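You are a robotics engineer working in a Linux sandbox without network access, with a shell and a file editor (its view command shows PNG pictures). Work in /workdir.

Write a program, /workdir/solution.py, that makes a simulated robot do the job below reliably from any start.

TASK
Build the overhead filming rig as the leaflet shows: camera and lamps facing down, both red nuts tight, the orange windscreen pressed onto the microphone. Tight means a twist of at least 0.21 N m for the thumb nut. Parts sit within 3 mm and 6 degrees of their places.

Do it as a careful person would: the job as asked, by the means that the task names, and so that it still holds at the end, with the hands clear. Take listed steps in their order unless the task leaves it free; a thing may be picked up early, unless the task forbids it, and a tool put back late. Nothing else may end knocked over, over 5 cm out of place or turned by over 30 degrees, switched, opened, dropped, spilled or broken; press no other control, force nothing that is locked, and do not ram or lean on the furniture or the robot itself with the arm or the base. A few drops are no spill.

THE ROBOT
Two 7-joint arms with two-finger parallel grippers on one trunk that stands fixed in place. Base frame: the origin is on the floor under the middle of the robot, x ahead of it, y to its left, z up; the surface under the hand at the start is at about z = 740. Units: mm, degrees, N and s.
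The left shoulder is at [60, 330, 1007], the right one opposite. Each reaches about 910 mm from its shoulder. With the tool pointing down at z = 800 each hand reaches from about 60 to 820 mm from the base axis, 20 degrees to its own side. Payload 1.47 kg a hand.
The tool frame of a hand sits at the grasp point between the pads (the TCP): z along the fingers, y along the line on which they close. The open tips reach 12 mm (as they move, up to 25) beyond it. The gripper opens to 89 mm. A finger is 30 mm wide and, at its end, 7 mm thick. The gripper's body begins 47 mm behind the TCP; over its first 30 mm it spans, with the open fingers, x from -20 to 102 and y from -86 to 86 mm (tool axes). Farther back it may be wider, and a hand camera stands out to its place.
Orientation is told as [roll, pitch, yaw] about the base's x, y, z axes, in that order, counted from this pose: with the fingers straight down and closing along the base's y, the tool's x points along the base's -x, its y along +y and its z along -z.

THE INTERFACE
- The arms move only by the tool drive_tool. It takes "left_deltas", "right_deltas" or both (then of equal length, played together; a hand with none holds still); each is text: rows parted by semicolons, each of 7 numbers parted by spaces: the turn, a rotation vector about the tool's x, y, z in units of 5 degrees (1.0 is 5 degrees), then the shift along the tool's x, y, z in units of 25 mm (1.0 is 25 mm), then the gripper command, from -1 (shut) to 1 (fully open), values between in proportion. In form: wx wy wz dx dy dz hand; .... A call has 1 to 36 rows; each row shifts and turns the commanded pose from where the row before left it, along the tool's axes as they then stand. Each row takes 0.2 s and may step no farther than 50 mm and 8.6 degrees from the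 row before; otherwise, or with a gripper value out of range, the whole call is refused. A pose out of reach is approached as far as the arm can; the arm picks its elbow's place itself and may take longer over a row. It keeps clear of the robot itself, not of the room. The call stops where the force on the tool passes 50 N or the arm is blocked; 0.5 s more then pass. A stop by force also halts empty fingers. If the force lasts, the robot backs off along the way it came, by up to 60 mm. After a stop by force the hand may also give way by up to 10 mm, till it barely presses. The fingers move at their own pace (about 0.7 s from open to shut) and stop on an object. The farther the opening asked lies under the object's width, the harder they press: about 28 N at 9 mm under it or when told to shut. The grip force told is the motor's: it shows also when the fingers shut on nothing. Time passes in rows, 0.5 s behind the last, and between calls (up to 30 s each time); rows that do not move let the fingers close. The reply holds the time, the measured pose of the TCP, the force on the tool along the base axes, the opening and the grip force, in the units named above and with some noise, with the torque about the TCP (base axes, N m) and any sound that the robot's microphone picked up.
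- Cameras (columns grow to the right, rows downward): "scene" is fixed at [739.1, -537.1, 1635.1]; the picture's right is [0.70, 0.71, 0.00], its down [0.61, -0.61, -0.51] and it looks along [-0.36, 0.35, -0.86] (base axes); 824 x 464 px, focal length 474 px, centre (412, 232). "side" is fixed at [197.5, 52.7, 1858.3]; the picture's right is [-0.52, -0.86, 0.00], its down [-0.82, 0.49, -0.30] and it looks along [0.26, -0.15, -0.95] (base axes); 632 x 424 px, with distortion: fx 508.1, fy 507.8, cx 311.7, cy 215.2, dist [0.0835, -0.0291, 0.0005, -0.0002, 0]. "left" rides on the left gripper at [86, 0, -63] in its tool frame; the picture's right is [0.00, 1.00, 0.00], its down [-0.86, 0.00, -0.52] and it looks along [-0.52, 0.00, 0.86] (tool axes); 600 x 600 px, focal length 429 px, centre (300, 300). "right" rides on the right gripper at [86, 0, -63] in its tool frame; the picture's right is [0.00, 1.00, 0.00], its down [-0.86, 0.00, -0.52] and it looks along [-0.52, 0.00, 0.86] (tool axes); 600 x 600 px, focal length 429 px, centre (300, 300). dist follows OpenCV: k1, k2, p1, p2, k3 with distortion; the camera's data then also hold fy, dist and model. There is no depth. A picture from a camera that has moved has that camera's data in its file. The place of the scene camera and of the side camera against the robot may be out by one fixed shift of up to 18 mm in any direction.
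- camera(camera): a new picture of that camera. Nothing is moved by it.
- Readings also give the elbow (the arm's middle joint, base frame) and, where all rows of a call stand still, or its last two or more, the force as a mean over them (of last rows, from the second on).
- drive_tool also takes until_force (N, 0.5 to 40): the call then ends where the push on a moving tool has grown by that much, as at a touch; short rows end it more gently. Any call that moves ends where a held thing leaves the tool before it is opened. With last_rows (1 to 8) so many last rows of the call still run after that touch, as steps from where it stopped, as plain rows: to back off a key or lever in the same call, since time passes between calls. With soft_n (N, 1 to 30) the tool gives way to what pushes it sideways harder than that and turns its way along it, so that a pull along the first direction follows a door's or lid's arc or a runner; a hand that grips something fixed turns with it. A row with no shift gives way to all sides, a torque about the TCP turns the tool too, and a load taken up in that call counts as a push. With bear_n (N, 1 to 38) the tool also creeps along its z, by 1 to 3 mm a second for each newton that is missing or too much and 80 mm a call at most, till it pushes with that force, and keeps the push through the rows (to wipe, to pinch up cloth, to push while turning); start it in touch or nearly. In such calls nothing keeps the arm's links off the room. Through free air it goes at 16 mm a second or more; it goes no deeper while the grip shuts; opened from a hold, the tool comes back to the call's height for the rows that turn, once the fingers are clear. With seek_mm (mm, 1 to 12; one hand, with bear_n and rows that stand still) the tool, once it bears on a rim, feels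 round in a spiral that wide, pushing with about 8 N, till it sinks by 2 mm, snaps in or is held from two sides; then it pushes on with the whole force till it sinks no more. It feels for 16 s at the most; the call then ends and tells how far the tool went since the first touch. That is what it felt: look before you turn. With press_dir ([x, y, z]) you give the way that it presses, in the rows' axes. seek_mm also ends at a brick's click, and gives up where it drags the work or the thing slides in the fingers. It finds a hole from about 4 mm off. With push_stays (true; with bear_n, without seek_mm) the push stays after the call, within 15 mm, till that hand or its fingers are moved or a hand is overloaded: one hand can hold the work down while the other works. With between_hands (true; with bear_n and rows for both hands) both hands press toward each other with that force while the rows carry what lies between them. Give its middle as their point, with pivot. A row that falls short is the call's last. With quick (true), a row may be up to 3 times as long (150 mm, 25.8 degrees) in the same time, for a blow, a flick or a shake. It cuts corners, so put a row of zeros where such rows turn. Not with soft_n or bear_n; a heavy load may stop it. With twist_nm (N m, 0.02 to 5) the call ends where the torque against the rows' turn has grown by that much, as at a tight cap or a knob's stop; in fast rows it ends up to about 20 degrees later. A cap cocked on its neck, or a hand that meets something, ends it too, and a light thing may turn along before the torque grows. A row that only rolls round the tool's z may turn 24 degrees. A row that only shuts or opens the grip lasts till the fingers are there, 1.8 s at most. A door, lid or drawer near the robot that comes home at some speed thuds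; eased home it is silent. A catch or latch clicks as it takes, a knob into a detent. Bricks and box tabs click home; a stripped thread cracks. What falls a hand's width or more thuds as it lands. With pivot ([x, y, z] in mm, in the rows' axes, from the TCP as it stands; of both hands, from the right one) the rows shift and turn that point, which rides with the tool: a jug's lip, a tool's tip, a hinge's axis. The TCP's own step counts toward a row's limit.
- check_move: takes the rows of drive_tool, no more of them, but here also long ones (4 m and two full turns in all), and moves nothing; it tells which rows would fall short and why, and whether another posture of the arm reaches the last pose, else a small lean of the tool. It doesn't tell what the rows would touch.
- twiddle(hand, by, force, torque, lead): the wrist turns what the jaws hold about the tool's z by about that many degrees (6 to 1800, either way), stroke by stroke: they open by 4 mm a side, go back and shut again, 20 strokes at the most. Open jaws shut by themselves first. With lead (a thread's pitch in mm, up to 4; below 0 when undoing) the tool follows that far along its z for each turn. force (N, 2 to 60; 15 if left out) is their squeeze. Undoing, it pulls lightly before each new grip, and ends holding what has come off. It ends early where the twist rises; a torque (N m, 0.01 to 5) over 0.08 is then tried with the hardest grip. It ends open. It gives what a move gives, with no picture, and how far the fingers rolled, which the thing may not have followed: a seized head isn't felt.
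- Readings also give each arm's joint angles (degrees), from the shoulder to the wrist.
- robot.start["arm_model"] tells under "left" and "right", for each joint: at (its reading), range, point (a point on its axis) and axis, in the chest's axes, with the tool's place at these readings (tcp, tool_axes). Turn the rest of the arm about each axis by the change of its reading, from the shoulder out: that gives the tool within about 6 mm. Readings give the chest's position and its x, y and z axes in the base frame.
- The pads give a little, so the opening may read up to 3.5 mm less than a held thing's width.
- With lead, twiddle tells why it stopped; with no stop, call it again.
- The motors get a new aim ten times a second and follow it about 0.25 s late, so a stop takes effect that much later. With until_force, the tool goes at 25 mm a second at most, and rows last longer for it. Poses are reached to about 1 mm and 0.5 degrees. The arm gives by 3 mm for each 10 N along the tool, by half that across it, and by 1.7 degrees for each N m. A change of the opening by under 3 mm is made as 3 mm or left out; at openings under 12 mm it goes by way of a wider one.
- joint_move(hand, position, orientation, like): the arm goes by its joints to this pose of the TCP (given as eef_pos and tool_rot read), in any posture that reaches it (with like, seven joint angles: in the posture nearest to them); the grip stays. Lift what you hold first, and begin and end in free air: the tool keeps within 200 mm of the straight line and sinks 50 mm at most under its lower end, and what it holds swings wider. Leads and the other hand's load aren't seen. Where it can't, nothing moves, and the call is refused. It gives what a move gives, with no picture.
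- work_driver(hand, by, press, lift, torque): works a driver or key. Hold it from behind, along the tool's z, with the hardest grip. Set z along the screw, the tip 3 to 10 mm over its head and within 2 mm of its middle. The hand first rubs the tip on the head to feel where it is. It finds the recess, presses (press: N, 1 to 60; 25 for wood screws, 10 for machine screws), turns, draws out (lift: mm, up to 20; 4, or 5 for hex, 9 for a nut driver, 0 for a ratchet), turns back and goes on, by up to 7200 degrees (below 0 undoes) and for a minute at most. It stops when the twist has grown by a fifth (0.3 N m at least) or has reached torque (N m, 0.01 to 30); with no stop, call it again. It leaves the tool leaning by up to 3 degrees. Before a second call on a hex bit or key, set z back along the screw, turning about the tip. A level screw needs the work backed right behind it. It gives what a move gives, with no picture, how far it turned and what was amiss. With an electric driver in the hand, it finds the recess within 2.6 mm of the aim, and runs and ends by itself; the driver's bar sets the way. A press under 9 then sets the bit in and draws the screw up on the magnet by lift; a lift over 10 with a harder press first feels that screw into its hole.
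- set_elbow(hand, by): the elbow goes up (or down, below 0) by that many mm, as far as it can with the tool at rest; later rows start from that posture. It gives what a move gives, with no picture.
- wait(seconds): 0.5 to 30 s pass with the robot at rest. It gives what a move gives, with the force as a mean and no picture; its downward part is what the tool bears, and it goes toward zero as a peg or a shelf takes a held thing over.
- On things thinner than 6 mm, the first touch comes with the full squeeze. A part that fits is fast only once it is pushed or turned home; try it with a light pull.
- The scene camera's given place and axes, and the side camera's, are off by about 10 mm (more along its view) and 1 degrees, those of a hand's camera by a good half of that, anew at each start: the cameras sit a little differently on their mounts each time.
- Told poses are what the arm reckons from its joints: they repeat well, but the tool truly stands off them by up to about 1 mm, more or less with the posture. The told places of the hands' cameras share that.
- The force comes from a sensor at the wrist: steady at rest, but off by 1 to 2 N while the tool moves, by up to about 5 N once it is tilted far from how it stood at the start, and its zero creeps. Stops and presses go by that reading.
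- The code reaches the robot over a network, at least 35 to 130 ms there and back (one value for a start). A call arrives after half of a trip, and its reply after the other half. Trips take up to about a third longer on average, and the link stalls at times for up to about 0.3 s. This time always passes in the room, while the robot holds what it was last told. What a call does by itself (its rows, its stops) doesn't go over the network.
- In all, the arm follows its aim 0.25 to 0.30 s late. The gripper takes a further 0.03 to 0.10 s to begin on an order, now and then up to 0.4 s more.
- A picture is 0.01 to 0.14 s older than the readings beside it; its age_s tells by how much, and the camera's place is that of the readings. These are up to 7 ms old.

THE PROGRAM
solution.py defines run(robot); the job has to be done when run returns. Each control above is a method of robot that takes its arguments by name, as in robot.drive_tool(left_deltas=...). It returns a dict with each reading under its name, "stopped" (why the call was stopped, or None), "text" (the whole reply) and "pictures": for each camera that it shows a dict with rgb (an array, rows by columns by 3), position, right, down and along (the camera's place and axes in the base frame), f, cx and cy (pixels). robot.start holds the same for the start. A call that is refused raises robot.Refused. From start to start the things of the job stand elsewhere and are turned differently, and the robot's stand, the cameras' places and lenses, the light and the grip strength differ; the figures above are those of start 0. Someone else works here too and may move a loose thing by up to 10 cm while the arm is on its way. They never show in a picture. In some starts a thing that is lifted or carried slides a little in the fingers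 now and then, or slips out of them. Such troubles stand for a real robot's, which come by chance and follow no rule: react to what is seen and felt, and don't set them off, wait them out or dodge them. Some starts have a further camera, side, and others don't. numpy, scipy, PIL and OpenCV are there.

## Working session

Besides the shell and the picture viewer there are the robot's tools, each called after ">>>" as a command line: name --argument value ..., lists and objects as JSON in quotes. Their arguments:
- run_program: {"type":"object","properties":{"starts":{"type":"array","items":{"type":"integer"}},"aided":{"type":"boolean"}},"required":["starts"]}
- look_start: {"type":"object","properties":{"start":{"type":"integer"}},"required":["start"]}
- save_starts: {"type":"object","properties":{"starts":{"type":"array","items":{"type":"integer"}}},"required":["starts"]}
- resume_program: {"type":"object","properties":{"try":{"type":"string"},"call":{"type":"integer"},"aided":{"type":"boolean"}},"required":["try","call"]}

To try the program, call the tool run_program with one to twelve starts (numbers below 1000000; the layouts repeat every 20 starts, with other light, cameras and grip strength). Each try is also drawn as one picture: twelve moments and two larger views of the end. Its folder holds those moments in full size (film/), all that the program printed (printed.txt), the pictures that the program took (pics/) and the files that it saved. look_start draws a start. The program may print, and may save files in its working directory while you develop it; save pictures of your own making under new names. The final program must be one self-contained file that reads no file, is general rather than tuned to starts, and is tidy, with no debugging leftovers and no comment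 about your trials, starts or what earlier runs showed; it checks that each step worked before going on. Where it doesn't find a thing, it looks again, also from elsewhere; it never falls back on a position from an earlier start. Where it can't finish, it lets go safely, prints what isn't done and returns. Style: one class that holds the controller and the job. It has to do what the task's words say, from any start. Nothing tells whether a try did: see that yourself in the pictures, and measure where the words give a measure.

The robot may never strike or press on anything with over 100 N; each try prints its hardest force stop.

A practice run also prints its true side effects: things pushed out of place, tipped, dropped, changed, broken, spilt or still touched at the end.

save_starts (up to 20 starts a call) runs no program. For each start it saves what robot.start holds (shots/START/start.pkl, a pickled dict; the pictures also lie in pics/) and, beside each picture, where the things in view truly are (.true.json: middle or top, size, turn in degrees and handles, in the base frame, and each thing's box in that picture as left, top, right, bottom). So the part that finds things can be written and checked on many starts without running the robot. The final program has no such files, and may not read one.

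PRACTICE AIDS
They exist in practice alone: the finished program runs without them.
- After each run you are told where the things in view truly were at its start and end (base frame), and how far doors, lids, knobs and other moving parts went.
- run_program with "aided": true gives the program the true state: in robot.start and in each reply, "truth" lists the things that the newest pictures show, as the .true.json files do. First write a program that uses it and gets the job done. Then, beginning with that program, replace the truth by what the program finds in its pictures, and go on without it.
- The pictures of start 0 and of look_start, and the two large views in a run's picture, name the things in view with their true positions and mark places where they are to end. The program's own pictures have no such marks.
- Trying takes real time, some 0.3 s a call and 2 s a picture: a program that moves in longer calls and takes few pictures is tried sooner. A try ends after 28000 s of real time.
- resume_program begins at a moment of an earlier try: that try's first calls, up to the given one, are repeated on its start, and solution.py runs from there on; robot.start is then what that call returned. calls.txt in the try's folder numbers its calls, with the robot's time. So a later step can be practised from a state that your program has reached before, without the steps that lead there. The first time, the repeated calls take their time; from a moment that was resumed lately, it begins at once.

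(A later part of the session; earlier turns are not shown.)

```bash
cd /workdir && cat src/b_vision.py
```

```text
# ---------------------------------------------------------------- vision

def project(view, points):
    local = apply(inverse(view.camera), points)
    return local[..., :2] / np.maximum(local[..., 2:], 1.0) * view.focal + view.centre


def lookup(image, pixels):
    rows = pixels.reshape(-1, pixels.shape[-2], 2).astype(np.float32)
    return cv2.remap(image, rows, None, cv2.INTER_LINEAR).reshape(*pixels.shape[:-1], -1)


def normals(view, points, tangents):
    """The pixels of edge points, and the directions across the edge there."""
    pixels = project(view, points)
    return pixels, unit(project(view, points + tangents) - pixels)[..., ::-1] * [-1, 1]


def doubled(directions):
    x, y = directions[..., 0], directions[..., 1]
    return np.stack([x * x - y * y, 2 * x * y], -1)


def edge_field(image):
    """Per pixel, a vector of length 0 to 1 at twice the angle of the colour gradient."""
    slopes = np.stack([cv2.Sobel(image, cv2.CV_32F, *order, scale=0.125) for order in ((1, 0), (0, 1))], -1)
    field = doubled(slopes).mean(2)
    energy = np.linalg.norm(field, axis=2, keepdims=True)
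    return field / (energy + 6 + 6 * np.median(energy[energy > 0]))


def in_sight(view, points, scene):
    """Which points the view shows, with the scene's things and the fingers in the way."""
    clear = (np.abs(project(view, points) - view.centre) < view.centre - 5).all(1)
    blockers = [(thing.shape.solids, thing.pose, -0.3) for thing in scene]
    for solids, place, swell in blockers + [(finger_solids(view.width), view.tool, 1.2)]:
        local = inverse(place)
        clear[clear] = ~hidden(solids, apply(local, view.camera[:3, 3]), apply(local, points[clear]), swell)
    return clear


def seen_edges(view, thing, scene):
    """The thing's visible edges in its own frame; a last column marks printed stripes."""
    edges = outline(thing.shape, apply(inverse(thing.pose), view.camera[:3, 3]))
    edges = np.c_[np.vstack([edges, thing.shape.stripes]), np.repeat([0, 1], [len(edges), len(thing.shape.stripes)])]
    return edges[in_sight(view, apply(thing.pose, edges[:, :3]), scene + [thing])]


def edge_offsets(view, pixels, across, stripe, reach):
    """How far across each pixel the nearest edge lies, and how strong it is."""
    ticks = np.arange(-np.ceil(reach) - 3.5, np.ceil(reach) + 3.6, 0.5)
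    samples = pixels[:, None] + ticks[:, None] * across[:, None]
    along = across[:, None, ::-1] * [1, -1]
    profile = np.mean([lookup(view.image, samples + k * along) for k in (-1.5, 0, 1.5)], 0)
    step = np.linalg.norm(profile[:, 7:-5] - profile[:, 5:-7], axis=2) / np.sqrt(3)
    ridge = (profile[:, 6:-6] - (profile[:, :-12] + profile[:, 12:]) / 2).mean(2)
    response, ticks = np.maximum(np.where(stripe[:, None], ridge, step), 0), ticks[7:-7]
    before, here, after = response[:, :-2], response[:, 1:-1], response[:, 2:]
    merit = ((here >= before) & (here > after)) * np.sqrt(here) * np.exp(-(ticks / reach) ** 2)
    best = np.arange(len(pixels)), merit.argmax(1)
    bend = np.minimum(before[best] - 2 * here[best] + after[best], -1e-6)
    return ticks[best[1]] + 0.25 * (before[best] - after[best]) / bend, here[best] * (merit.max(1) > 0)


def measure(view, thing, edges, reach):
    points = apply(thing.pose, edges[:, :3])
    pixels, across = normals(view, points, edges[:, 3:6] @ thing.pose[:3, :3].T)
    offsets, strength = edge_offsets(view, pixels, across, edges[:, 6] > 0, reach)
    return points, across, np.where(strength > 0, offsets, 0), strength ** 2 / (strength ** 2 + 9.0)


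def refine(thing, views, scene, spread, frame, reaches=(3, 2, 1.5, 1.5)):
    """Fits the thing's pose to the edges; spread is how far it may be off along and about frame's axes."""
    start, total, axes = thing.pose, np.zeros(6), frame[:3, :3]
    stiffness = np.diag(1 / np.maximum(spread, 1e-3) ** 2)
    visible = [(view, seen_edges(view, thing, scene)) for view in views]
    for reach in reaches:
        matrix, vector = stiffness.copy(), -stiffness @ total
        for view, edges in visible:
            if len(edges):
                points, across, offsets, weight = measure(view, thing, edges, reach)
                pixels = project(view, points)
                slope = np.stack([((project(view, points + a) - pixels) * across).sum(1) for a in axes.T], 1)
                rows = np.c_[slope, np.radians(np.cross(apply(inverse(frame), points), slope))]
                weight = weight * (1 + 8 * edges[:, 6]) / (1 + (3 * offsets / reach) ** 2) / 4
                matrix += rows.T @ (rows * weight[:, None])
                vector += rows.T @ (offsets * weight)
        total += np.linalg.solve(matrix, vector)
        thing.pose = nudged(start, total, frame)


def settle(thing, views, scene, spread, frame):
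    """Brings a rough pose near enough for refine, by sampling poses on ever sharper edge fields."""
    random = np.random.default_rng(0)
    start, mean, scatter = thing.pose, np.zeros(6), np.diag(np.square(spread))
    for blur in (5, 5, 3, 3, 3, 1.5, 1.5, 1.5):
        steps = random.multivariate_normal(mean, scatter, 240)
        turns = Rotation.from_rotvec(steps[:, 3:], degrees=True).as_matrix().transpose(0, 2, 1)
        merit = -0.002 * ((steps / np.maximum(spread, 1e-3)) ** 2).sum(1)
        local = inverse(frame) @ start
        for view in views:
            edges = seen_edges(view, thing, scene)
            edges = edges[::len(edges) // 150 + 1]
            if len(edges) > 5:
                points = apply(frame, apply(local, edges[:, :3]) @ turns + steps[:, None, :3])
                tangents = edges[:, 3:6] @ local[:3, :3].T @ turns @ frame[:3, :3].T
                pixels, across = normals(view, points, tangents)
                field = cv2.GaussianBlur(view.field, (0, 0), blur)
                merit += (lookup(field, pixels) * doubled(across)).sum(2).mean(1) / len(views)
        elite = steps[np.argsort(-merit)[:24]]
        mean, scatter = elite.mean(0), 0.85 * np.cov(elite.T) + 0.15 * scatter
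        thing.pose = nudged(start, mean, frame)


def support(thing, views, scene):
    """The share of the thing's visible edges that the pictures confirm."""
    confirmed, count = 0.0, 10
    for view in views:
        edges = seen_edges(view, thing, scene)
        if len(edges):
            points, across, offsets, weight = measure(view, thing, edges, 2.0)
            aligned = (unit(lookup(view.field, project(view, points) + offsets[:, None] * across))
                       * doubled(across)).sum(1) > 0.7
            confirmed += (weight * (np.abs(offsets) < 1.2) * (aligned | (edges[:, 6] > 0))).sum()
            count += len(edges)
    return confirmed / count


def candidates(model, views, height, centre, radius, count):
    """Upright poses, the base at height, whose plan outline best matches the pictures."""
    scale = 2.0
    ticks = np.arange(-radius - 200, radius + 200, scale)
    plane = np.stack(np.meshgrid(ticks + centre[0], ticks + centre[1], [height + model.plan[0, 2]]), -1)[:, :, 0]
    field = np.mean([edge_field(lookup(cv2.GaussianBlur(view.image, (0, 0), 1.0), project(view, plane)))
                     for view in views], 0)
    field = cv2.GaussianBlur(field, (0, 0), 1.0)
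    extent = np.hypot(*model.plan[:, :2].T).max()
    size = int(extent / scale) + 2
    turns = np.arange(0, min(model.period, 180) or 1, min(12, 300 / extent))
    scores = []
    for turn in turns:
        spin = pose(rpy=(0, 0, turn))[:2, :2]
        cells = np.round(model.plan[:, :2] @ spin.T / scale).astype(int) + size
        template = np.zeros((2 * size + 1, 2 * size + 1, 2), np.float32)
        template[cells[:, 1], cells[:, 0]] = -doubled(model.plan[:, 3:5] @ spin.T)
        scores.append(cv2.matchTemplate(field, template, cv2.TM_CCORR))
    plane, best, which = plane[size:-size, size:-size], np.max(scores, 0), np.argmax(scores, 0)
    best *= cv2.blur(tinted(views, plane, model).astype(np.float32), (17, 17)) > 0.15
    best[np.abs(plane[..., :2] - centre[:2]).max(2) > radius] = -np.inf
    poses = []
    for _ in range(count):
        peak = np.unravel_index(best.argmax(), best.shape)
        poses.append(pose((*plane[peak][:2], height), (0, 0, turns[which[peak]])))
        best[np.linalg.norm(plane - plane[peak], axis=2) < 12] = -np.inf
    half_turn = pose((*2 * model.plan[:, :2].mean(0), 0), (0, 0, 180))
    return poses + ([place @ half_turn for place in poses] if model.period == 360 else [])


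def tints(view, points):
    """Colours at points: the logs of red and blue over green, and of green over the plate's."""
    colour = np.log((lookup(view.image, project(view, points)) + 1) / view.grey)
    return np.stack([colour[..., 0] - colour[..., 1], colour[..., 2] - colour[..., 1], colour[..., 1]], -1)


def tinted(views, plane, model):
    return np.any([np.linalg.norm(tints(view, plane)[..., :2] - model.tint, axis=2) < 0.3 for view in views], 0)


def has_its_colour(thing, views, scene):
    model, points = thing.shape, apply(thing.pose, thing.shape.tops)
    visible = [(view, points[in_sight(view, points, scene + [thing])]) for view in views]
    seen = [tints(view, spots) for view, spots in visible if len(spots)]
    if not seen:
        return False
    *tint, light = np.median(np.vstack(seen), 0)
    return np.linalg.norm(np.subtract(tint, model.tint)) < 0.3 and model.light[0] < light < model.light[1]


def patches(mask, plane, least):
    """The points of the plane in each connected patch of the mask, largest first."""
    _, labels, stats, _ = cv2.connectedComponentsWithStats(mask.astype(np.uint8))
    areas = stats[1:, cv2.CC_STAT_AREA]
    return [plane[labels == 1 + k] for k in np.argsort(-areas) if areas[k] >= least]


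def table_plane(height):
    return np.stack(np.meshgrid(np.arange(150, 950, 3.0), np.arange(-700, 750, 3.0), [height]), -1)[:, :, 0]


def bridge_poses(views):
    """Rough poses of the bridge, which may lean on a rim, from the blue in the pictures."""
    plane = table_plane(TABLE + 22)
    poses = []
    for patch in patches(tinted(views, plane, SHAPES["bridge"]), plane, 400)[:2]:
        middle, size, turn = cv2.minAreaRect(patch[:, :2].astype(np.float32))
        poses += [pose((*middle, TABLE + 12), (roll, 0, turn + 90 * (size[1] > size[0]))) for roll in (0, -25, 25)]
    return poses


def leaflet(views, scene):
    """The leaflet's leaning face as an obstacle, from where its white foot meets the table."""
    plane = table_plane(TABLE)
    colours = [(tints(view, plane), (np.abs(project(view, plane) - view.centre) < 290).all(2)) for view in views]
    white = [(np.linalg.norm(tint[..., :2], axis=2) < 0.25) & (tint[..., 2] > 0.6) for tint, _ in colours]
    mask = np.any(white, 0) & np.all([w | ~inside for w, (_, inside) in zip(white, colours)], 0)
    mask &= (plane[..., 0] > 560) & (plane[..., 1] < 150)
    mask &= room(plane.reshape(-1, 3), scene).reshape(mask.shape) > 12
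    for patch in patches(mask, plane, 500)[:1]:
        corners = cv2.convexHull(patch[:, :2].astype(np.float32))[:, 0]
        sides = np.roll(corners, -1, 0) - corners
        foot = sides[:, 1].argmin()
        place = pose((*corners[foot], TABLE), (0, 0, np.degrees(np.arctan2(sides[foot, 0], -sides[foot, 1]))))
        local = apply(inverse(place), patch)
        span = local[local[:, 0] < 60, 1]
        face = box(10, np.ptp(span) / 2 + 30, 0, 350, x=10, y=(span.min() + span.max()) / 2)
        return [Record(kind="leaflet", shape=shape([face], 360, 0), pose=place @ pose(rpy=(0, 25, 0)), base=None)]
    return []


def sighting(view, place, edges, reach):
    """Clear edge points of something that stands at place: their model points, pixels and normals."""
    points, across, offsets, weight = measure(view, Record(pose=place), edges, reach)
    pixels = project(view, points) + offsets[:, None] * across
    clear = (weight > 0.8) & (np.abs(pixels - view.centre) < view.centre - 8).all(1)
    return Record(view=view, points=edges[clear, :3], pixels=pixels[clear], across=across[clear])


def hand_eye(stripes, fingers, mount, plate):
    """The camera's pose on the tool and the plate's pose that explain all sightings."""
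    def solution(x):
        return mount @ pose(x[:3], x[3:6]), pose(plate[:3, 3] + x[6:9], (0, 0, heading(plate) + x[9]))

    def errors(x):
        camera, place = solution(x)
        misses = [x[:3] / 10, x[3:6], [(place[2, 3] - TABLE - 16) * 0.7]]
        for sight, frame in [(s, place) for s in stripes] + [(s, s.view.tool) for s in fingers]:
            view = Record(camera=sight.view.tool @ camera, focal=sight.view.focal, centre=sight.view.centre)
            misses.append(((project(view, apply(frame, sight.points)) - sight.pixels) * sight.across).sum(1))
        return np.concatenate(misses)

    fit = least_squares(errors, least_squares(errors, np.zeros(10)).x, loss="soft_l1", f_scale=0.7)
    return (*solution(fit.x), np.median(np.abs(fit.fun)))


def held_pose(kind, expected, view, scene):
    """Where a part sits between the fingers, even after sliding or swinging there, and its support."""
    pads = view.tool @ pose((0, 0, finger_reach(view.width) - 8))
    slides = np.r_[0, np.arange(0, 32, 4)]
    trials = [make(kind, shifted(expected, -slide * UP)) for slide in slides]
    for trial in trials[1:]:
        settle(trial, [view], scene, np.array([2.5, 0.3, 2, 0.3, 5, 0.3]), pads)
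    for trial in trials:
        refine(trial, [view], scene, [1, 0.4, 1, 0.4, 1.5, 0.4], pads)
    scores = np.array([support(trial, [view], scene) for trial in trials])
    moved = np.array([np.abs(apply(trial.pose - expected, trial.shape.surface)).max() for trial in trials])
    best = (scores - 0.06 * np.minimum(moved / 4, 1)).argmax()
    return trials[best].pose, scores[best]
```

```bash
cd /workdir && cat dev/wrap.py dev/mk.py dev/e1.py dev/vis.py dev/off.py dev/ls dev/lg dev/fitshape.py; ls runs | tail -30
```

```text
# ================================================================ development wrapper
import pickle, time, base64, zlib, traceback
np.set_printoptions(precision=1, suppress=True, linewidth=200)
def log(*a):
    with open('log.txt', 'a') as f: print(*a, file=f)
def brief(P): return f"{P[:3,3]} {Rotation.from_matrix(P[:3,:3]).as_euler('xyz',degrees=True)}"
def delta(A,B):
    D=inverse(A)@B; return f"d{D[:3,3]} r{Rotation.from_matrix(D[:3,:3]).as_rotvec(degrees=True)}"
_support = support
SCORES=[]
def support(thing, views, scene):
    s=_support(thing, views, scene); SCORES.append(round(float(s),2)); return s
def slim(things): return [(t.kind,t.pose.copy()) for t in things if t.kind in SHAPES]
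class Dev(RigBuilder):
    n=0; pics=0; t_pick=0; last_short=None
    def call(self, control, **a):
        try: r=super().call(control, **a)
        except self.robot.Refused as e: log('REFUSED',control,e); raise
        except Setback as e: self.n+=1; self.note(control,a); log('DROP',e,'held for',round(self.reading['time']-self.t_pick,1),'s'); raise
        self.n+=1
        if not(control=='camera' or a=={'seconds':.5}): self.note(control,a)
        return r
    def pick(self,part,grasp):
        self.t_pick=self.reading['time']; return super().pick(part,grasp)
    def set_fingers(self,w):
        super().set_fingers(w)
        if w==0: self.t_pick=self.reading['time']
    def release(self,*a):
        log('held',round(self.reading['time']-self.t_pick,1),'s'); return super().release(*a)
    def note(self,control,a):
        l=self.reading; h=self.arm.hand
        o={k:v for k,v in a.items() if not k.endswith('deltas') and k not in('hand','like','position','orientation')}
        rows=sum(v.count(';')+1 for k,v in a.items() if k.endswith('deltas'))
        extra=''
        known=('left_','right_','chest','time:','left joints allow','right joints allow'); text=[t for t in l['text'].split('\n') if t and not t.startswith(known)]
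        log(f"  #{self.n} t{l['time']} {h[0]} {control[:5]}{rows or ''} {o or ''} p{l[h+'_eef_pos']} {l[h+'_tool_rot']} e{self.tool()[:3,3]-(a.get('position') or self.arm.aim[:3,3])} F{l[h+'_contact_force']} T{l[h+'_ft_torque']} w{l[h+'_gripper_width']} J{[int(j) for j in l[h+'_joint angles']]}", *text)
    def look(self):
        v=super().look(); v.n=self.n
        ok,jpg=cv2.imencode('.png',self.reading['pictures'][self.arm.hand]['rgb'])
        pickle.dump(dict(png=jpg,view={k:x for k,x in vars(v).items() if k not in('image','field')},scene=slim(self.scene),held=self.held and (self.held.kind,self.held.in_hand),truth=self.reading.get('truth')),open(f'view_{self.n:04d}.pkl','wb'))
        log(f'  #{self.n} picture'); return v
    def track(self, thing, views, *a, **k):
        b=thing.pose; SCORES.clear(); r=super().track(thing, views, *a, **k); log('track',thing.kind,r,SCORES,brief(thing.pose),'moved',thing.pose[:3,3]-b[:3,3],delta(b,thing.pose).split(' r')[1],self.err(thing)); return r
    def err(self,thing):
        T=[t for t in self.reading.get('truth') or [] if thing.kind.split()[-1] in t['name'].split()[-1]]
        if not T: return ''
        c=apply(thing.pose,thing.shape.middle); t=min(T,key=lambda t:np.linalg.norm(c-t['centre'])); return f"vs truth {c-t['centre']} tilt {t['tilt']}"
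    def check_hold(self, view):
        b=self.held.in_hand; SCORES.clear(); r=super().check_hold(view); log('hold',self.held.kind,SCORES[0],round(r,2),delta(b,self.held.in_hand),self.err(self.held)); return r
    def spot(self,kind,count,views,centre,*a):
        n=len(self.scene); SCORES.clear(); t=time.process_time(); r=super().spot(kind,count,views,centre,*a); log('spot',kind,SCORES,[brief(t.pose) for t in self.scene[n:]],f'{time.process_time()-t:.1f}s'); return r
    def calibrate(self):
        b=self.arm.mount; super().calibrate(); log('mount',delta(b,self.arm.mount),'plate',brief(self.plate.pose))
    def plan(self,part,seat):
        t=time.process_time(); r=super().plan(part,seat); log('PLAN',part.kind,r[0],'w',r[1].width,'tilt',r[1].tilt,f'{time.process_time()-t:.1f}s'); return r
    def route(self,goal):
        t=time.process_time(); r=super().route(goal); t=time.process_time()-t
        if t>1.5: log(f'route {len(r)} rows {t:.1f}s')
        return r
    def shortfall(self,*a):
        r=super().shortfall(*a)
        if r!=self.last_short: log('SHORT',self.held.kind,round(r,1))
        self.last_short=r; return r
    def fit(self,kind,*a):
        r=super().fit(kind,*a); self.save(kind); return r
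    def save(self,name=None):
        state={k:v for k,v in vars(self).items() if k not in('robot','reading')}
        state['reading']={k:v for k,v in self.reading.items() if k not in('pictures','arm_model')}
        pickle.dump(state,open(f'state_{self.n:04d}.pkl','wb')); log('== checkpoint',self.n,name or '')
    def restore(self,blob):
        vars(self).update(pickle.loads(zlib.decompress(base64.b64decode(blob))))
        for t in self.scene:
            if t.kind in SHAPES: t.shape=SHAPES[t.kind]
        if 'left_eef_pos' not in self.reading: self.call('wait',seconds=0.5)
    def all(self,kind): return [t for t in self.scene if t.kind==kind]
#!/usr/bin/env python3
"""mk.py EXPERIMENT [run call] -> solution.py ;  mk.py final"""
import sys,glob,pickle,zlib,base64
src='\n\n'.join(open(f).read() for f in sorted(glob.glob('/workdir/src/*.py')))
if sys.argv[1]!='final':
    blob=None
    if len(sys.argv)>2:
        st=pickle.load(open(glob.glob(f'/workdir/runs/{sys.argv[2]}*/state_{int(sys.argv[3]):04d}.pkl')[0],'rb'))
        for t in st['scene']:
            if t.kind!='leaflet': t.shape=None
        blob=base64.b64encode(zlib.compress(pickle.dumps(st))).decode()
    src+=open('/workdir/dev/wrap.py').read()+f'\nSTATE={blob!r}\n'+open(f'/workdir/dev/{sys.argv[1]}.py').read()
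    src+='''
def run(robot):
    if STATE:
        d=Dev.__new__(Dev); d.robot=robot; d.reading=robot.start; d.restore(STATE)
    else: d=Dev(robot)
    try: experiment(d)
    except Exception: log(traceback.format_exc()); print('EXC',traceback.format_exc().splitlines()[-1])
'''
open('/workdir/solution.py','w').write(src); compile(src,'s','exec')
def experiment(d):
    try:
        d.survey(); d.save('survey'); d.build(); d.park(); log('DONE')
    except Setback as e:
        log('SETBACK',e)
        if 'slipped' in str(e):
            kind=d.held.kind; d.scene=d.others(d.held); d.held=None; c=d.tool()[:3,3]; d.set_fingers(OPEN); d.call('wait',seconds=2); d.save('dropped')
            d.look_around(c); log('LIES',[t for t in d.reading['truth'] if kind in t['name']])
import sys,pickle,glob,time
sys.path.insert(0,'/workdir/dev')
from view import crop,gam,grid
from truth import truth
for _f in ('a_geometry','b_vision'): exec(open(f'/workdir/src/{_f}.py').read())
np.set_printoptions(precision=2,suppress=True,linewidth=170)
NAMES={'plate':'filming plate','frame tray':'frame tray','camera tray':'camera tray','microphone':'microphone','recorder':'sound recorder','windscreen':'microphone windscreen','post':'square post','bridge':'camera bridge','nut':'thumb nut','diffuser':'lamp diffuser','lamp':'puck lamp','camera':'video camera','battery':'camera battery'}
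NOM=pose((86,0,-63),(-31.13,0,90))
def mkview(p,l,hand,mount=np.eye(4)):
    told=np.eye(4); told[:3,:3]=Rotation.from_matrix(np.array([p['right'],p['down'],p['along']]).T).as_matrix(); told[:3,3]=p['position']
    tool=told@inverse(NOM); tool[:3,3]=l[hand+'_eef_pos']; raw=told; told=tool@NOM
    img=cv2.GaussianBlur(p['rgb'].astype(np.float32),(0,0),0.7)
    return Record(rgb=p['rgb'],image=img,field=edge_field(img),told=told,camera=told@mount,focal=p['f'],centre=np.array([p['cx'],p['cy']])-.5,tool=tool,raw=raw,width=l[hand+'_gripper_width'],hand=hand)
def ld(s,n,mount=np.eye(4)):
    p,l,t=pickle.load(open(f'/workdir/runs/010_start{s}/pic_{n}.pkl','rb')); return mkview(p,l,'left' if n[0]=='l' else 'right',mount)
def mkthing(kind,P): return Record(kind=kind,shape=SHAPES[kind],pose=P)
def overlay(v,things,scene=None,c=None,r=300,s=600):
    pts=np.vstack([project(v,apply(t.pose,seen_edges(v,t,scene or [])[:,:3])) for t in things])
    if c is None: c=np.round((pts.min(0)+pts.max(0))/2) if not r else (300,300)
    c=np.array(c); r=r or int(min(300,max(25,(pts.max(0)-pts.min(0)).max()*.65)))
    im=crop(gam(v.rgb),c,r,s).copy()
    for u in (pts-c+r+.5)*s/(2*r)-.5: cv2.circle(im,(int(u[0]*16),int(u[1]*16)),12,(255,0,255),-1,cv2.LINE_AA,4)
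    return im
import functools
@functools.lru_cache(None)
def truth(s):
    out=[]
    for f in glob.glob(f'/workdir/runs/010_start{s}/pic_*.pkl'):
        for t in pickle.load(open(f,'rb'))[2]:
            if not any(o['name']==t['name'] and np.linalg.norm(np.subtract(o['centre'],t['centre']))<5 for o in out): out.append(t)
    return out
def dump(run,n):
    d=pickle.load(open(glob.glob(f'/workdir/runs/{run}*/view_{n:04d}.pkl')[0],'rb')); v=Record(**d['view']); v.rgb=cv2.imdecode(d['png'],1)
    v.image=cv2.GaussianBlur(v.rgb.astype(np.float32),(0,0),0.7); v.field=edge_field(v.image); v.scene=[make(*x) for x in d['scene']]; v.held=d['held']; v.truth=d['truth']; return v
def views(run): return sorted(int(f[-8:-4]) for f in glob.glob(f'/workdir/runs/{run}*/view_*.pkl'))
# offline harness: loads all of src and gives a builder without a robot
import sys,pickle,glob,time,json
sys.path.insert(0,'/workdir/dev')
exec(open('/workdir/dev/vis.py').read()); exec(open('/workdir/src/c_job.py').read())
from truth import truth as shot_truth
def builder(s=0):
    return RigBuilder(Record(start=pickle.load(open(f'/workdir/shots/{s}/start.pkl','rb')),Refused=RuntimeError))
#!/bin/bash
# ls [run-prefix] : log without the plain call lines
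/workdir/dev/lg $1 | grep -vE '^  #' | cut -c1-${2:-200}
#!/bin/bash
# lg [run-prefix] : log of the newest (or given) run
d=$(ls -d /workdir/runs/${1}* | tail -1); cat $d/log.txt
exec(open('/workdir/dev/vis.py').read())
import os
def samples(kind,runs,maxd=260,limit=24):
    out=[]
    for r in runs:
        for n in views(r):
            d=pickle.load(open(glob.glob(f'/workdir/runs/{r}*/view_{n:04d}.pkl')[0],'rb'))
            if not d['truth']: continue
            for T in d['truth']:
                if T['name']!=NAMES[kind] or T['tilt']>2: continue
                c=np.array(T['centre']); loc=apply(inverse(d['view']['camera']),c)
                if np.linalg.norm(loc)>maxd or loc[2]<30 or np.abs(loc[:2]/loc[2]).max()>0.55: continue
                out.append((r,n,T))
    out=[out[int(i)] for i in np.unique(np.linspace(0,len(out)-1,limit).round())]
    res=[]
    for r,n,T in out:
        v=dump(r,n); v.tag=f'{r}:{n}'
        res.append((v,pose(np.subtract(T['centre'],(0,0,T['size'][2]/2)),(0,0,T['yaw'])),T))
    return res
def scene_for(v,kind,P):
    sc=[t for t in v.scene if not (t.kind==kind and np.linalg.norm(t.pose[:3,3]-P[:3,3])<25)]
    if v.held:
        hp=v.tool@v.held[1]
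        sc=[t for t in sc if not (t.kind==v.held[0] and t.pose[2,3]>760 and t.kind not in('post',) and False)]
        if v.held[0]!=kind or np.linalg.norm(hp[:3,3]-P[:3,3])>25: sc.append(make(v.held[0],hp))
    return sc
def fit(kind,f,x0,S,sig=1.0,iters=(3,3,2,2,1.5,1.5),turn=0):
    x=np.array(x0,float)+np.random.default_rng(0).uniform(.001,.01,len(x0)); x0=x.copy(); sig=np.broadcast_to(sig,x.shape); n=len(x)
    def edges(sh,v,P):
        e=outline(sh,apply(inverse(P),v.camera[:3,3])); return np.c_[np.vstack([e,sh.stripes]),np.repeat([0,1],[len(e),len(sh.stripes)])]
    sh=f(*x); things=[]
    spread=np.array([.7,.7,.6,.5,.5,1 if sh.period else 1e-3])
    for v,P,T in S:
        P=P@pose(rpy=(0,0,turn)); t=Record(kind=kind,shape=sh,pose=P); sc=scene_for(v,kind,P); settle(t,[v],sc,spread,P); things.append((t,sc,P))
    for reach in iters:
        sh=f(*x); d=[f(*(x+1e-5*np.eye(n)[k])) for k in range(n)]; A=np.diag(1/sig**2); b=-(x-x0)/sig**2
        blocks=[]
        for (v,_,T),(t,sc,P0) in zip(S,things):
            t.shape=sh; e=edges(sh,v,t.pose); m=in_sight(v,apply(t.pose,e[:,:3]),sc+[t])
            if m.sum()<8: blocks.append(None); continue
            pts,ac,off,w=measure(v,t,e[m],reach); px=project(v,pts); w=w/(1+(3*off/reach)**2)/4
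            Js=np.stack([((project(v,apply(t.pose,edges(k,v,t.pose)[m,:3]))-px)*ac).sum(1)/1e-5 for k in d],1)
            Jp=np.stack([((project(v,apply(nudged(t.pose,1e-3*np.eye(6)[k],t.pose),e[m,:3]))-px)*ac).sum(1)/1e-3 for k in range(6)],1)
            D=inverse(P0)@t.pose; cur=np.r_[D[:3,3],Rotation.from_matrix(D[:3,:3]).as_rotvec(degrees=True)]
            App=Jp.T@(Jp*w[:,None])+np.diag(1/spread**2); bp=Jp.T@(off*w)-cur/spread**2; Aps=Jp.T@(Js*w[:,None])
            A+=Js.T@(Js*w[:,None])-Aps.T@np.linalg.solve(App,Aps); b+=Js.T@(off*w)-Aps.T@np.linalg.solve(App,bp); blocks.append((App,bp,Aps))
        dx=np.linalg.solve(A,b); x+=dx
        for B,(t,sc,P0) in zip(blocks,things):
            if B: t.pose=nudged(t.pose,np.linalg.solve(B[0],B[1]-B[2]@dx),t.pose)
    sh=f(*x)
    for t,_,_ in things: t.shape=sh
    err=np.array([t.pose[:3,3]-P0[:3,3] for t,_,P0 in things])
    print(kind,len(S),S[0][2]['size'],dict(zip(f.__code__.co_varnames,x.round(2).tolist())),'\n  support',np.array([support(t,[v],sc) for (v,_,_),(t,sc,_) in zip(S,things)]),'err',err.mean(0),err.std(0))
    return [(v,t,sc) for (v,_,_),(t,sc,_) in zip(S,things)]
def show(R,idx,s=450): return [overlay(R[i][0],[R[i][1]],R[i][2],r=0,s=s) for i in idx]
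009_start0
010_start1
010_start11
010_start17
010_start18
010_start25
010_start3
010_start6
010_start8
011_start0
012_start0
013_start0
014_start0
015_start0
016_start0
017_start0
018_start0
019_start0
020_start0
021_start0
022_start0
023_start0
024_start1
024_start10
024_start2
024_start3
024_start4
024_start5
024_start6
024_start7
```

```bash
cd /workdir && for s in 2 3 4 5; do echo "=== $s"; dev/ls 024_start$s 170 | tail -14; done; grep -c . runs/024_start*/log.txt; grep -h -E "DROP|SETBACK|SHORT" runs/024_start*/log.txt | cut -c1-200
```

```text
=== 2
    try: experiment(d)
         ~~~~~~~~~~^^^
  File "solution.py", line 1223, in experiment
    d.survey(); d.save('survey'); d.build(); d.park(); log('DONE')
                                  ~~~~~~~^^
  File "solution.py", line 1133, in build
    posts = [self.fit("post", [plate], at) for at in self.far_first(plate, [(125, 25, 0), (-125, 25, 0)])]
             ~~~~~~~~^^^^^^^^^^^^^^^^^^^^^
  File "solution.py", line 1208, in fit
    r=super().fit(kind,*a); self.save(kind); return r
  File "solution.py", line 1115, in fit
    part = next(thing for thing in self.scene if thing.kind == kind and thing.base is None)
StopIteration

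=== 3
track recorder True [0.61, 0.66] [ 504.1 -357.3  744.2] [-1.  -0.1  0.2] moved [-1.  -0.7 -0.2] [-1.  -0.1  0.2] vs truth [ 0.  -0.8  0.2] tilt 0
hold recorder 0.51 0.73 d[-0.1 -2.4 -1.3] r[-3.5  0.   0.1] vs truth [-0.4 -1.8 -0.5] tilt 0
hold recorder 0.54 0.57 d[ 0.1 -0.1 -0.2] r[ 0.2 -0.1  0.1] vs truth [-0.  -2.  -0.8] tilt 5
track plate True [0.94, 0.94] [633.8  74.5 757.1] [   0.     0.  -177.8] moved [0.2 0.7 0.7] [ 0.   0.  -0.1] vs truth [ 0.8 -0.5  1.1] tilt 0
SHORT recorder 10.7
hold recorder 0.52 0.52 d[-0.   0.1  0.1] r[ 0.1 -0.  -0. ] vs truth [ 0.1 -2.1 -0.5] tilt 4
SHORT recorder 10.3
SHORT recorder -3.8
held 35.8 s
track recorder True [0.22, 0.49] [725.7 148.2 754.7] [-0.5 -0.4  1.3] moved [-0.4  5.   1.4] [0.4 0.2 1. ] vs truth [ 0.5 -0.6 -1.3] tilt 0
== checkpoint 98 recorder
PLAN windscreen left w 28 tilt 0 0.5s
track windscreen False [0.0, 0.01] [402.7 343.2 743.6] [   0.    0. -150.] moved [0. 0. 0.] [ 0. -0. -0.] vs truth [-71.3  19.2  -0.2] tilt 0
SETBACK the windscreen is no longer where it was
=== 4
track plate True [0.81, 0.81] [451.  -70.6 755.8] [  0.   -0.  -11.2] moved [-0.   0.3 -0.1] [ 0.   0.  -0.1] vs truth [-0.   0.4 -0.2] tilt 0
track bridge True [0.68, 0.68] [455.6 -47.2 916.1] [  0.1   0.1 -11.1] moved [-0.1 -0.2 -0. ] [-0.   0.2 -0. ] vs truth [-0.4 -0.2  0.7] tilt 0
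SHORT diffuser 6.6
hold diffuser 0.8 0.8 d[ 0.1 -0.   0. ] r[-0.  -0.3  0. ] vs truth [0.4 0.3 0.5] tilt 0
SHORT diffuser 6.6
SHORT diffuser 6.6
hold diffuser 0.8 0.8 d[-0.1 -0.   0. ] r[0.  0.2 0. ] vs truth [ 0.2 -0.2  0.1] tilt 0
track plate True [0.85, 0.85] [450.8 -70.8 755.7] [  0.   -0.  -11.2] moved [-0.1 -0.2 -0.1] [ 0.  0. -0.] vs truth [-0.2  0.2 -0.3] tilt 0
track bridge True [0.67, 0.66] [455.7 -47.2 915.9] [  0.2   0.1 -11.1] moved [ 0.2  0.2 -0.1] [ 0.1 -0.1  0. ] vs truth [-0.3 -0.2  0.5] tilt 0
SHORT diffuser 6.7
hold diffuser 0.81 0.81 d[ 0.1 -0.  -0. ] r[-0.  -0.2  0. ] vs truth [ 0.6 -0.5  0.3] tilt 0
SHORT diffuser 6.7
SHORT diffuser 6.6
SETBACK the diffuser does not go into its seat
=== 5
== checkpoint 275 nut
PLAN nut right w 28 tilt 0 3.1s
track nut True [0.58, 0.67] [378.6 250.6 744.6] [  -0.     0.3 -120. ] moved [1.  0.1 0.6] [-0.   0.3 -0. ] vs truth [-0.5  0.6  1.1] tilt 0
hold nut 0.62 0.62 d[ 0.5 -0.  -0. ] r[ 0.  0. -0.] vs truth [-0.2  0.3  0.5] tilt 0
hold nut 0.58 0.65 d[-0.2 -0.1  0.2] r[0.  0.8 0.2] vs truth [ 0.4 -0.3  0.9] tilt 0
track plate True [0.86, 0.86] [500.1  26.8 755.7] [ -0.   -0.  -97.2] moved [-0.1 -0.3 -0.3] [-0. -0.  0.] vs truth [-0.9 -0.2 -0.3] tilt 0
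track bridge True [0.8, 0.82] [525.9  23.8 915.7] [ 0.2  0.  82.6] moved [0.6 0.7 0.2] [0.5 0.1 0.1] vs truth [-0.1 -0.2  0.3] tilt 0
SHORT nut 0.6
held 0.9 s
track nut True [0.62, 0.66] [ 508.9 -100.3  925.1] [-0.2  0.7 -1.1] moved [-0.8  0.1  0.7] [-0.2  0.9  0. ] vs truth [-1.  -0.3  1.6] tilt 0
== checkpoint 353 nut
PLAN diffuser right w 42 tilt 0 0.6s
track diffuser False [0.04, 0.04] [ 493.8 -235.   743.7] [  0.   0. 180.] moved [0. 0. 0.] [0. 0. 0.] vs truth [-58.2  36.    0.3] tilt 0
SETBACK the diffuser is no longer where it was
runs/024_start1/log.txt:594
runs/024_start10/log.txt:661
runs/024_start2/log.txt:238
runs/024_start3/log.txt:120
runs/024_start4/log.txt:499
runs/024_start5/log.txt:407
runs/024_start6/log.txt:600
runs/024_start7/log.txt:620
SHORT microphone 0.8
SHORT recorder -0.7
SHORT windscreen 0.1
SHORT post 0.3
SHORT post -0.9
SHORT bridge -0.2
SHORT nut 0.1
SHORT nut -0.7
SHORT diffuser -0.1
SHORT diffuser -0.6
SHORT lamp 0.6
SHORT lamp 0.4
SHORT camera 1.4
SHORT battery -2.9
SHORT microphone -0.6
SHORT recorder -2.5
SHORT windscreen 0.9
SHORT post 0.2
SHORT post -1.1
SHORT bridge -0.2
SHORT nut 1.1
SHORT nut -0.1
SHORT diffuser 0.1
SHORT diffuser -0.7
SHORT lamp 0.3
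SHORT lamp 0.7
SHORT camera 2.6
SHORT camera 2.8
SHORT camera 2.6
SHORT camera 2.0
SHORT battery -2.7
SHORT microphone -3.6
SHORT recorder -0.5
SHORT windscreen 5.8
SHORT windscreen 4.4
SHORT windscreen 4.0
SHORT windscreen 5.1
SHORT windscreen 6.5
SHORT windscreen 6.3
SHORT windscreen 0.5
SHORT post 6.9
SHORT post 7.8
SHORT post 0.8
SHORT microphone 0.1
SHORT recorder 10.7
SHORT recorder 10.3
SHORT recorder -3.8
SETBACK the windscreen is no longer where it was
SHORT microphone -0.8
SHORT recorder -0.4
SHORT windscreen 1.7
SHORT post -0.3
SHORT post -0.3
SHORT bridge -0.1
SHORT nut 0.3
SHORT nut 0.4
SHORT diffuser 1.0
SHORT diffuser 4.2
SHORT diffuser 4.3
SHORT diffuser 4.5
SHORT diffuser 6.6
SHORT diffuser 6.6
SHORT diffuser 6.6
SHORT diffuser 6.7
SHORT diffuser 6.7
SHORT diffuser 6.6
SETBACK the diffuser does not go into its seat
SHORT microphone 0.3
SHORT recorder -0.6
SHORT windscreen 1.1
SHORT post -0.1
SHORT post -0.3
SHORT bridge 0.2
SHORT nut -0.3
SHORT nut 0.6
SETBACK the diffuser is no longer where it was
SHORT microphone -2.4
SHORT recorder 0.1
SHORT windscreen 2.7
SHORT windscreen 2.7
SHORT windscreen 1.9
SHORT post -1.2
SHORT post -0.2
SHORT bridge 0.6
SHORT nut -0.2
SHORT nut -0.5
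SHORT diffuser 0.1
SHORT diffuser -0.0
SHORT lamp -0.1
SHORT lamp 0.4
SHORT camera 1.9
SHORT battery 6.2
SHORT battery 5.6
SHORT battery -3.5
SHORT microphone -0.5
SHORT recorder -0.2
SHORT windscreen 0.9
SHORT post -0.1
SHORT post 2.6
SHORT post 2.0
SHORT post 0.8
SHORT bridge 7.7
SHORT bridge 8.9
SHORT bridge -1.0
SHORT nut -0.7
SHORT nut 0.4
SHORT diffuser -0.1
SHORT diffuser -0.3
SHORT lamp 0.3
SHORT lamp 0.7
SHORT camera 1.6
SHORT battery 8.1
SHORT battery 12.0
SHORT battery 0.8
```

```bash
cd /workdir && dev/lg 024_start4 | sed -n '/checkpoint.*diffuser/,$p' | cut -c1-230 | head -60
```

```text
== checkpoint 380 diffuser
PLAN diffuser right w 42 tilt 0 0.6s
  #381 t637.1 r drive1  p[524.4, -60.1, 986.5] [-1.0, -0.3, 138.8] e[-0.1  0.  -7.4] F[-0.3, 0.2, -0.3] T[-0.04, -0.05, -0.01] w53.5 J[30, 11, 0, 99, 0, 67, 70]
  #382 t638.8 r joint  p[501.0, -259.6, 996.5] [-9.3, 3.6, 119.7] e[-0.3 -0.2  0.2] F[-0.3, 0.5, -0.2] T[-0.09, -0.03, -0.02] w53.5 J[8, -12, 0, 128, 0, 54, 69]
  #383 t640.0 r joint  p[447.0, -268.2, 828.9] [-0.2, -0.2, 120.0] e[ 0.3 -0.   0.3] F[-0.2, 0.5, -0.2] T[-0.08, -0.03, 0.0] w53.5 J[8, -1, 0, 143, 0, 37, 68]
  #385 picture
track diffuser True [0.79, 0.81] [ 446.2 -268.6  743.2] [ -0.    0.1 120. ] moved [-0.5 -0.4  0.2] [-0.   0.1 -0. ] vs truth [ 0.2  0.5 -0.2] tilt 0
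  #386 t642.2 r drive1  p[446.2, -268.2, 819.2] [0.1, 0.1, 120.1] e[0.1 0.3 0.3] F[-0.2, 0.3, -0.1] T[-0.05, -0.02, -0.01] w53.5 J[8, 0, 0, 144, 0, 35, 69]
  #387 t644.1 r drive6 {'until_force': 8} p[446.4, -268.3, 790.4] [0.2, 0.1, 120.0] e[0.3 0.2 0.5] F[0.0, 0.3, 0.0] T[-0.06, -0.01, 0.0] w53.5 J[8, 4, 0, 145, 0, 30, 69]
  #388 t645.3 r drive3 {'until_force': 10} p[446.2, -268.2, 789.4] [0.1, 0.1, 120.0] e[ 0.1  0.3 -0.5] F[-0.2, 0.5, -0.1] T[-0.08, -0.04, -0.01] w53.5 J[8, 4, 0, 145, 0, 30, 69]
  #389 t646.5 r drive3 {'until_force': 10} p[446.1, -268.8, 787.3] [-0.5, 0.3, 120.0] e[-0.  -0.3  0.4] F[-0.3, 0.5, -0.1] T[-0.09, -0.03, -0.01] w53.5 J[8, 4, 0, 145, 0, 28, 69]
  #390 t647.8 r drive3 {'until_force': 10} p[446.2, -268.1, 783.9] [0.1, 0.1, 120.1] e[0.1 0.4 0. ] F[-0.1, 0.4, -0.1] T[-0.08, -0.01, -0.01] w53.5 J[8, 5, 0, 145, 0, 29, 69]
  #391 t649.6 r drive1  p[446.1, -268.2, 783.9] [0.2, 0.1, 120.0] e[-0.   0.3  0. ] F[-0.1, 0.4, 0.0] T[-0.08, -0.01, -0.01] w41.6 J[8, 5, 0, 145, 0, 29, 69]
  #392 t651.0 r drive4  p[445.9, -268.6, 824.2] [0.1, 0.1, 120.0] e[-0.2 -0.1  0.3] F[-0.1, 0.2, -0.5] T[-0.05, -0.01, -0.01] w41.6 J[8, 0, 0, 144, 0, 36, 69]
  #394 picture
hold diffuser 0.72 0.73 d[-0.3  0.   0.3] r[-0.   0.1 -0. ] vs truth [-0.   0.1  0.1] tilt 0
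  #395 t655.1 r joint  p[502.8, -259.4, 992.4] [-9.4, 3.5, 119.7] e[ 0.4  0.1 -0.6] F[0.0, 0.3, -0.3] T[-0.05, 0.0, -0.02] w41.2 J[8, -12, 0, 128, 0, 53, 68]
  #396 t657.5 r joint  p[368.9, -18.1, 992.6] [-0.5, -0.3, 138.5] e[ 0.9 -1.1  0.5] F[0.0, 0.2, -0.2] T[-0.04, 0.0, -0.01] w41.2 J[42, -7, 2, 120, 0, 66, 86]
  #398 picture
hold diffuser 0.11 0.76 d[ 0.1 -0.   4.7] r[-0.  -0.3  0.1] vs truth [0.  0.1 0.4] tilt 1
track plate True [0.82, 0.82] [451.  -70.9 755.9] [  0.   -0.  -11.1] moved [ 0.  -0.3  0.1] [-0.   0.   0.1] vs truth [ 0.   0.1 -0.1] tilt 0
track bridge True [0.83, 0.83] [455.8 -47.3 916.2] [  0.1  -0.  -11. ] moved [ 0.  -0.1  0.3] [-0.6  0.1  0.2] vs truth [-0.2 -0.3  0.8] tilt 0
  #399 t662.8 r drive5 {'until_force': 10} p[385.9, -31.7, 968.6] [0.0, 0.3, 139.2] e[-0.9  2.  -0.2] F[-0.2, 0.3, -0.1] T[-0.05, -0.03, 0.0] w41.2 J[41, -5, 1, 122, 0, 62, 83]
  #400 t664.1 r drive3 {'until_force': 10} p[386.8, -34.7, 965.9] [0.0, 0.3, 139.1] e[ 0.  -1.   0.1] F[-0.3, 0.4, -0.2] T[-0.07, -0.03, 0.0] w41.2 J[41, -5, 0, 123, 0, 62, 83]
  #401 t665.3 r drive3 {'until_force': 10} p[387.4, -34.4, 962.5] [-0.4, 0.2, 138.6] e[ 0.6 -0.7 -0.3] F[-0.1, 0.4, -0.1] T[-0.07, -0.02, -0.01] w41.2 J[41, -5, 0, 123, 0, 61, 83]
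  #402 t667.7 r drive9 {'until_force': 12, 'soft_n': 3} p[387.3, -32.6, 948.0] [-0.3, 0.2, 138.6] e[ 0.5  1.1 10.2] F[-0.3, 0.1, 0.7] T[-0.12, 0.02, -0.01] w41.2 J[41, -4, 1, 124, 0, 59, 83] stopped in row 9 (right hand): the forc
SHORT diffuser 4.2
  #404 picture
hold diffuser 0.78 0.78 d[-0.1 -0.   0.1] r[ 0.  -0.1  0. ] vs truth [-0.3  0.2  0.1] tilt 1
SHORT diffuser 4.3
  #405 t686.8 r drive8 {'bear_n': 12, 'seek_mm': 4, 'press_dir': [-0.004550279464808158, 0.0006225081840779529, 0.9999894536645637]} p[386.5, -33.3, 948.3] [-0.5, 0.3, 139.6] e[-0.8 -0.7  0.3] F[1.4, -0.4, 3.5] T[-0.13, 0.05, 0.04
SHORT diffuser 4.5
  #406 t688.2 r drive4 {'soft_n': 5} p[385.2, -32.5, 986.1] [-0.4, 0.2, 139.6] e[-1.3  0.8 -1.7] F[-0.2, 0.4, -0.5] T[-0.06, -0.03, 0.0] w41.2 J[39, -6, 2, 121, 0, 65, 82]
  #407 t693.4 r joint  p[412.2, -39.0, 987.8] [0.0, 0.1, -11.1] e[ 0.2 -0.1  0. ] F[-0.1, 0.5, -0.2] T[-0.1, -0.01, 0.0] w41.2 J[42, -3, -2, 117, 0, 66, -129]
  #409 picture
hold diffuser 0.14 0.79 d[-0.3  0.   2.2] r[ 0.1  0.7 -0. ] vs truth [ 0.6  0.1 -0. ] tilt 0
track plate True [0.81, 0.81] [451.  -70.6 755.8] [  0.   -0.  -11.2] moved [-0.   0.3 -0.1] [ 0.   0.  -0.1] vs truth [-0.   0.4 -0.2] tilt 0
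track bridge True [0.68, 0.68] [455.6 -47.2 916.1] [  0.1   0.1 -11.1] moved [-0.1 -0.2 -0. ] [-0.   0.2 -0. ] vs truth [-0.4 -0.2  0.7] tilt 0
  #410 t698.1 r drive5 {'until_force': 10} p[387.3, -33.7, 966.9] [0.0, 0.1, -11.1] e[-0.1  0.1  0.2] F[-0.1, 0.2, -0.2] T[-0.05, -0.02, -0.01] w41.2 J[43, -5, -1, 122, 0, 62, -126]
  #411 t699.3 r drive3 {'until_force': 10} p[387.3, -33.6, 963.6] [0.3, -0.5, -11.1] e[-0.1  0.2 -0.1] F[-0.1, 0.2, -0.2] T[-0.06, -0.02, 0.0] w41.2 J[43, -5, -1, 123, 0, 61, -126]
  #412 t700.6 r drive3 {'until_force': 10} p[387.6, -33.7, 960.6] [-0.2, -0.4, -11.1] e[ 0.2  0.1 -0.1] F[-0.1, 0.2, -0.1] T[-0.05, -0.01, 0.0] w41.2 J[43, -4, -1, 123, 0, 61, -126]
  #413 t702.9 r drive9 {'until_force': 12, 'soft_n': 3} p[387.7, -32.6, 948.3] [-0.2, -0.4, -11.1] e[ 0.3  1.2 12.6] F[0.3, 0.1, 0.2] T[-0.06, -0.01, -0.02] w41.2 J[43, -4, -1, 124, 0, 59, -126] stopped in row 9 (right hand): the 
SHORT diffuser 6.6
  #415 picture
hold diffuser 0.8 0.8 d[ 0.1 -0.   0. ] r[-0.  -0.3  0. ] vs truth [0.4 0.3 0.5] tilt 0
SHORT diffuser 6.6
  #416 t722.0 r drive8 {'bear_n': 12, 'seek_mm': 6, 'press_dir': [0.004563924361731971, -0.0005102158454447841, 0.9999894550815078]} p[388.3, -31.7, 948.3] [-0.4, -0.2, -10.3] e[0.6 0.9 0. ] F[-2.5, -1.1, 8.9] T[-0.25, 0.17, -0.17
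SHORT diffuser 6.6
  #417 t723.4 r drive4 {'soft_n': 5} p[387.7, -33.1, 980.4] [-0.3, -0.3, -9.9] e[-0.6 -1.4 -5.3] F[-0.1, 0.5, -0.4] T[-0.08, -0.02, 0.0] w41.2 J[42, -5, 0, 120, 0, 64, -127]
  #418 t724.5 r joint  p[412.0, -38.3, 986.2] [-0.1, 0.1, -10.9] e[0.1 0.4 0.5] F[0.0, 0.5, -0.3] T[-0.09, 0.0, 0.01] w41.2 J[41, -2, -1, 117, 0, 66, -129]
  #420 picture
hold diffuser 0.8 0.8 d[-0.1 -0.   0. ] r[0.  0.2 0. ] vs truth [ 0.2 -0.2  0.1] tilt 0
track plate True [0.85, 0.85] [450.8 -70.8 755.7] [  0.   -0.  -11.2] moved [-0.1 -0.2 -0.1] [ 0.  0. -0.] vs truth [-0.2  0.2 -0.3] tilt 0
track bridge True [0.67, 0.66] [455.7 -47.2 915.9] [  0.2   0.1 -11.1] moved [ 0.2  0.2 -0.1] [ 0.1 -0.1  0. ] vs truth [-0.3 -0.2  0.5] tilt 0
  #421 t729.2 r drive5 {'until_force': 10} p[388.2, -34.0, 965.5] [0.3, -0.1, -11.3] e[ 0.8 -0.1 -0.9] F[-0.2, 0.4, -0.1] T[-0.07, -0.03, 0.01] w41.2 J[41, -5, 0, 123, 0, 61, -126]
  #422 t730.5 r drive3 {'until_force': 10} p[386.6, -34.2, 963.9] [0.2, -0.6, -11.3] e[-0.8 -0.3  0.5] F[-0.1, 0.3, -0.3] T[-0.06, -0.01, 0.0] w41.2 J[42, -5, 0, 123, 0, 61, -126]
  #423 t731.7 r drive3 {'until_force': 10} p[387.4, -33.6, 960.8] [-0.1, 0.1, -11.3] e[-0.   0.3  0.4] F[-0.1, 0.5, -0.2] T[-0.07, -0.02, 0.0] w41.2 J[42, -4, 0, 123, 0, 61, -126]
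  #424 t733.9 r drive9 {'until_force': 12, 'soft_n': 3} p[388.1, -32.6, 948.1] [-0.1, 0.0, -11.3] e[ 0.7  1.3 12.7] F[0.0, 0.4, 0.3] T[-0.11, 0.02, 0.0] w41.2 J[41, -3, 0, 124, 0, 59, -126] stopped in row 8 (right hand): the force
SHORT diffuser 6.7
  #426 picture
```

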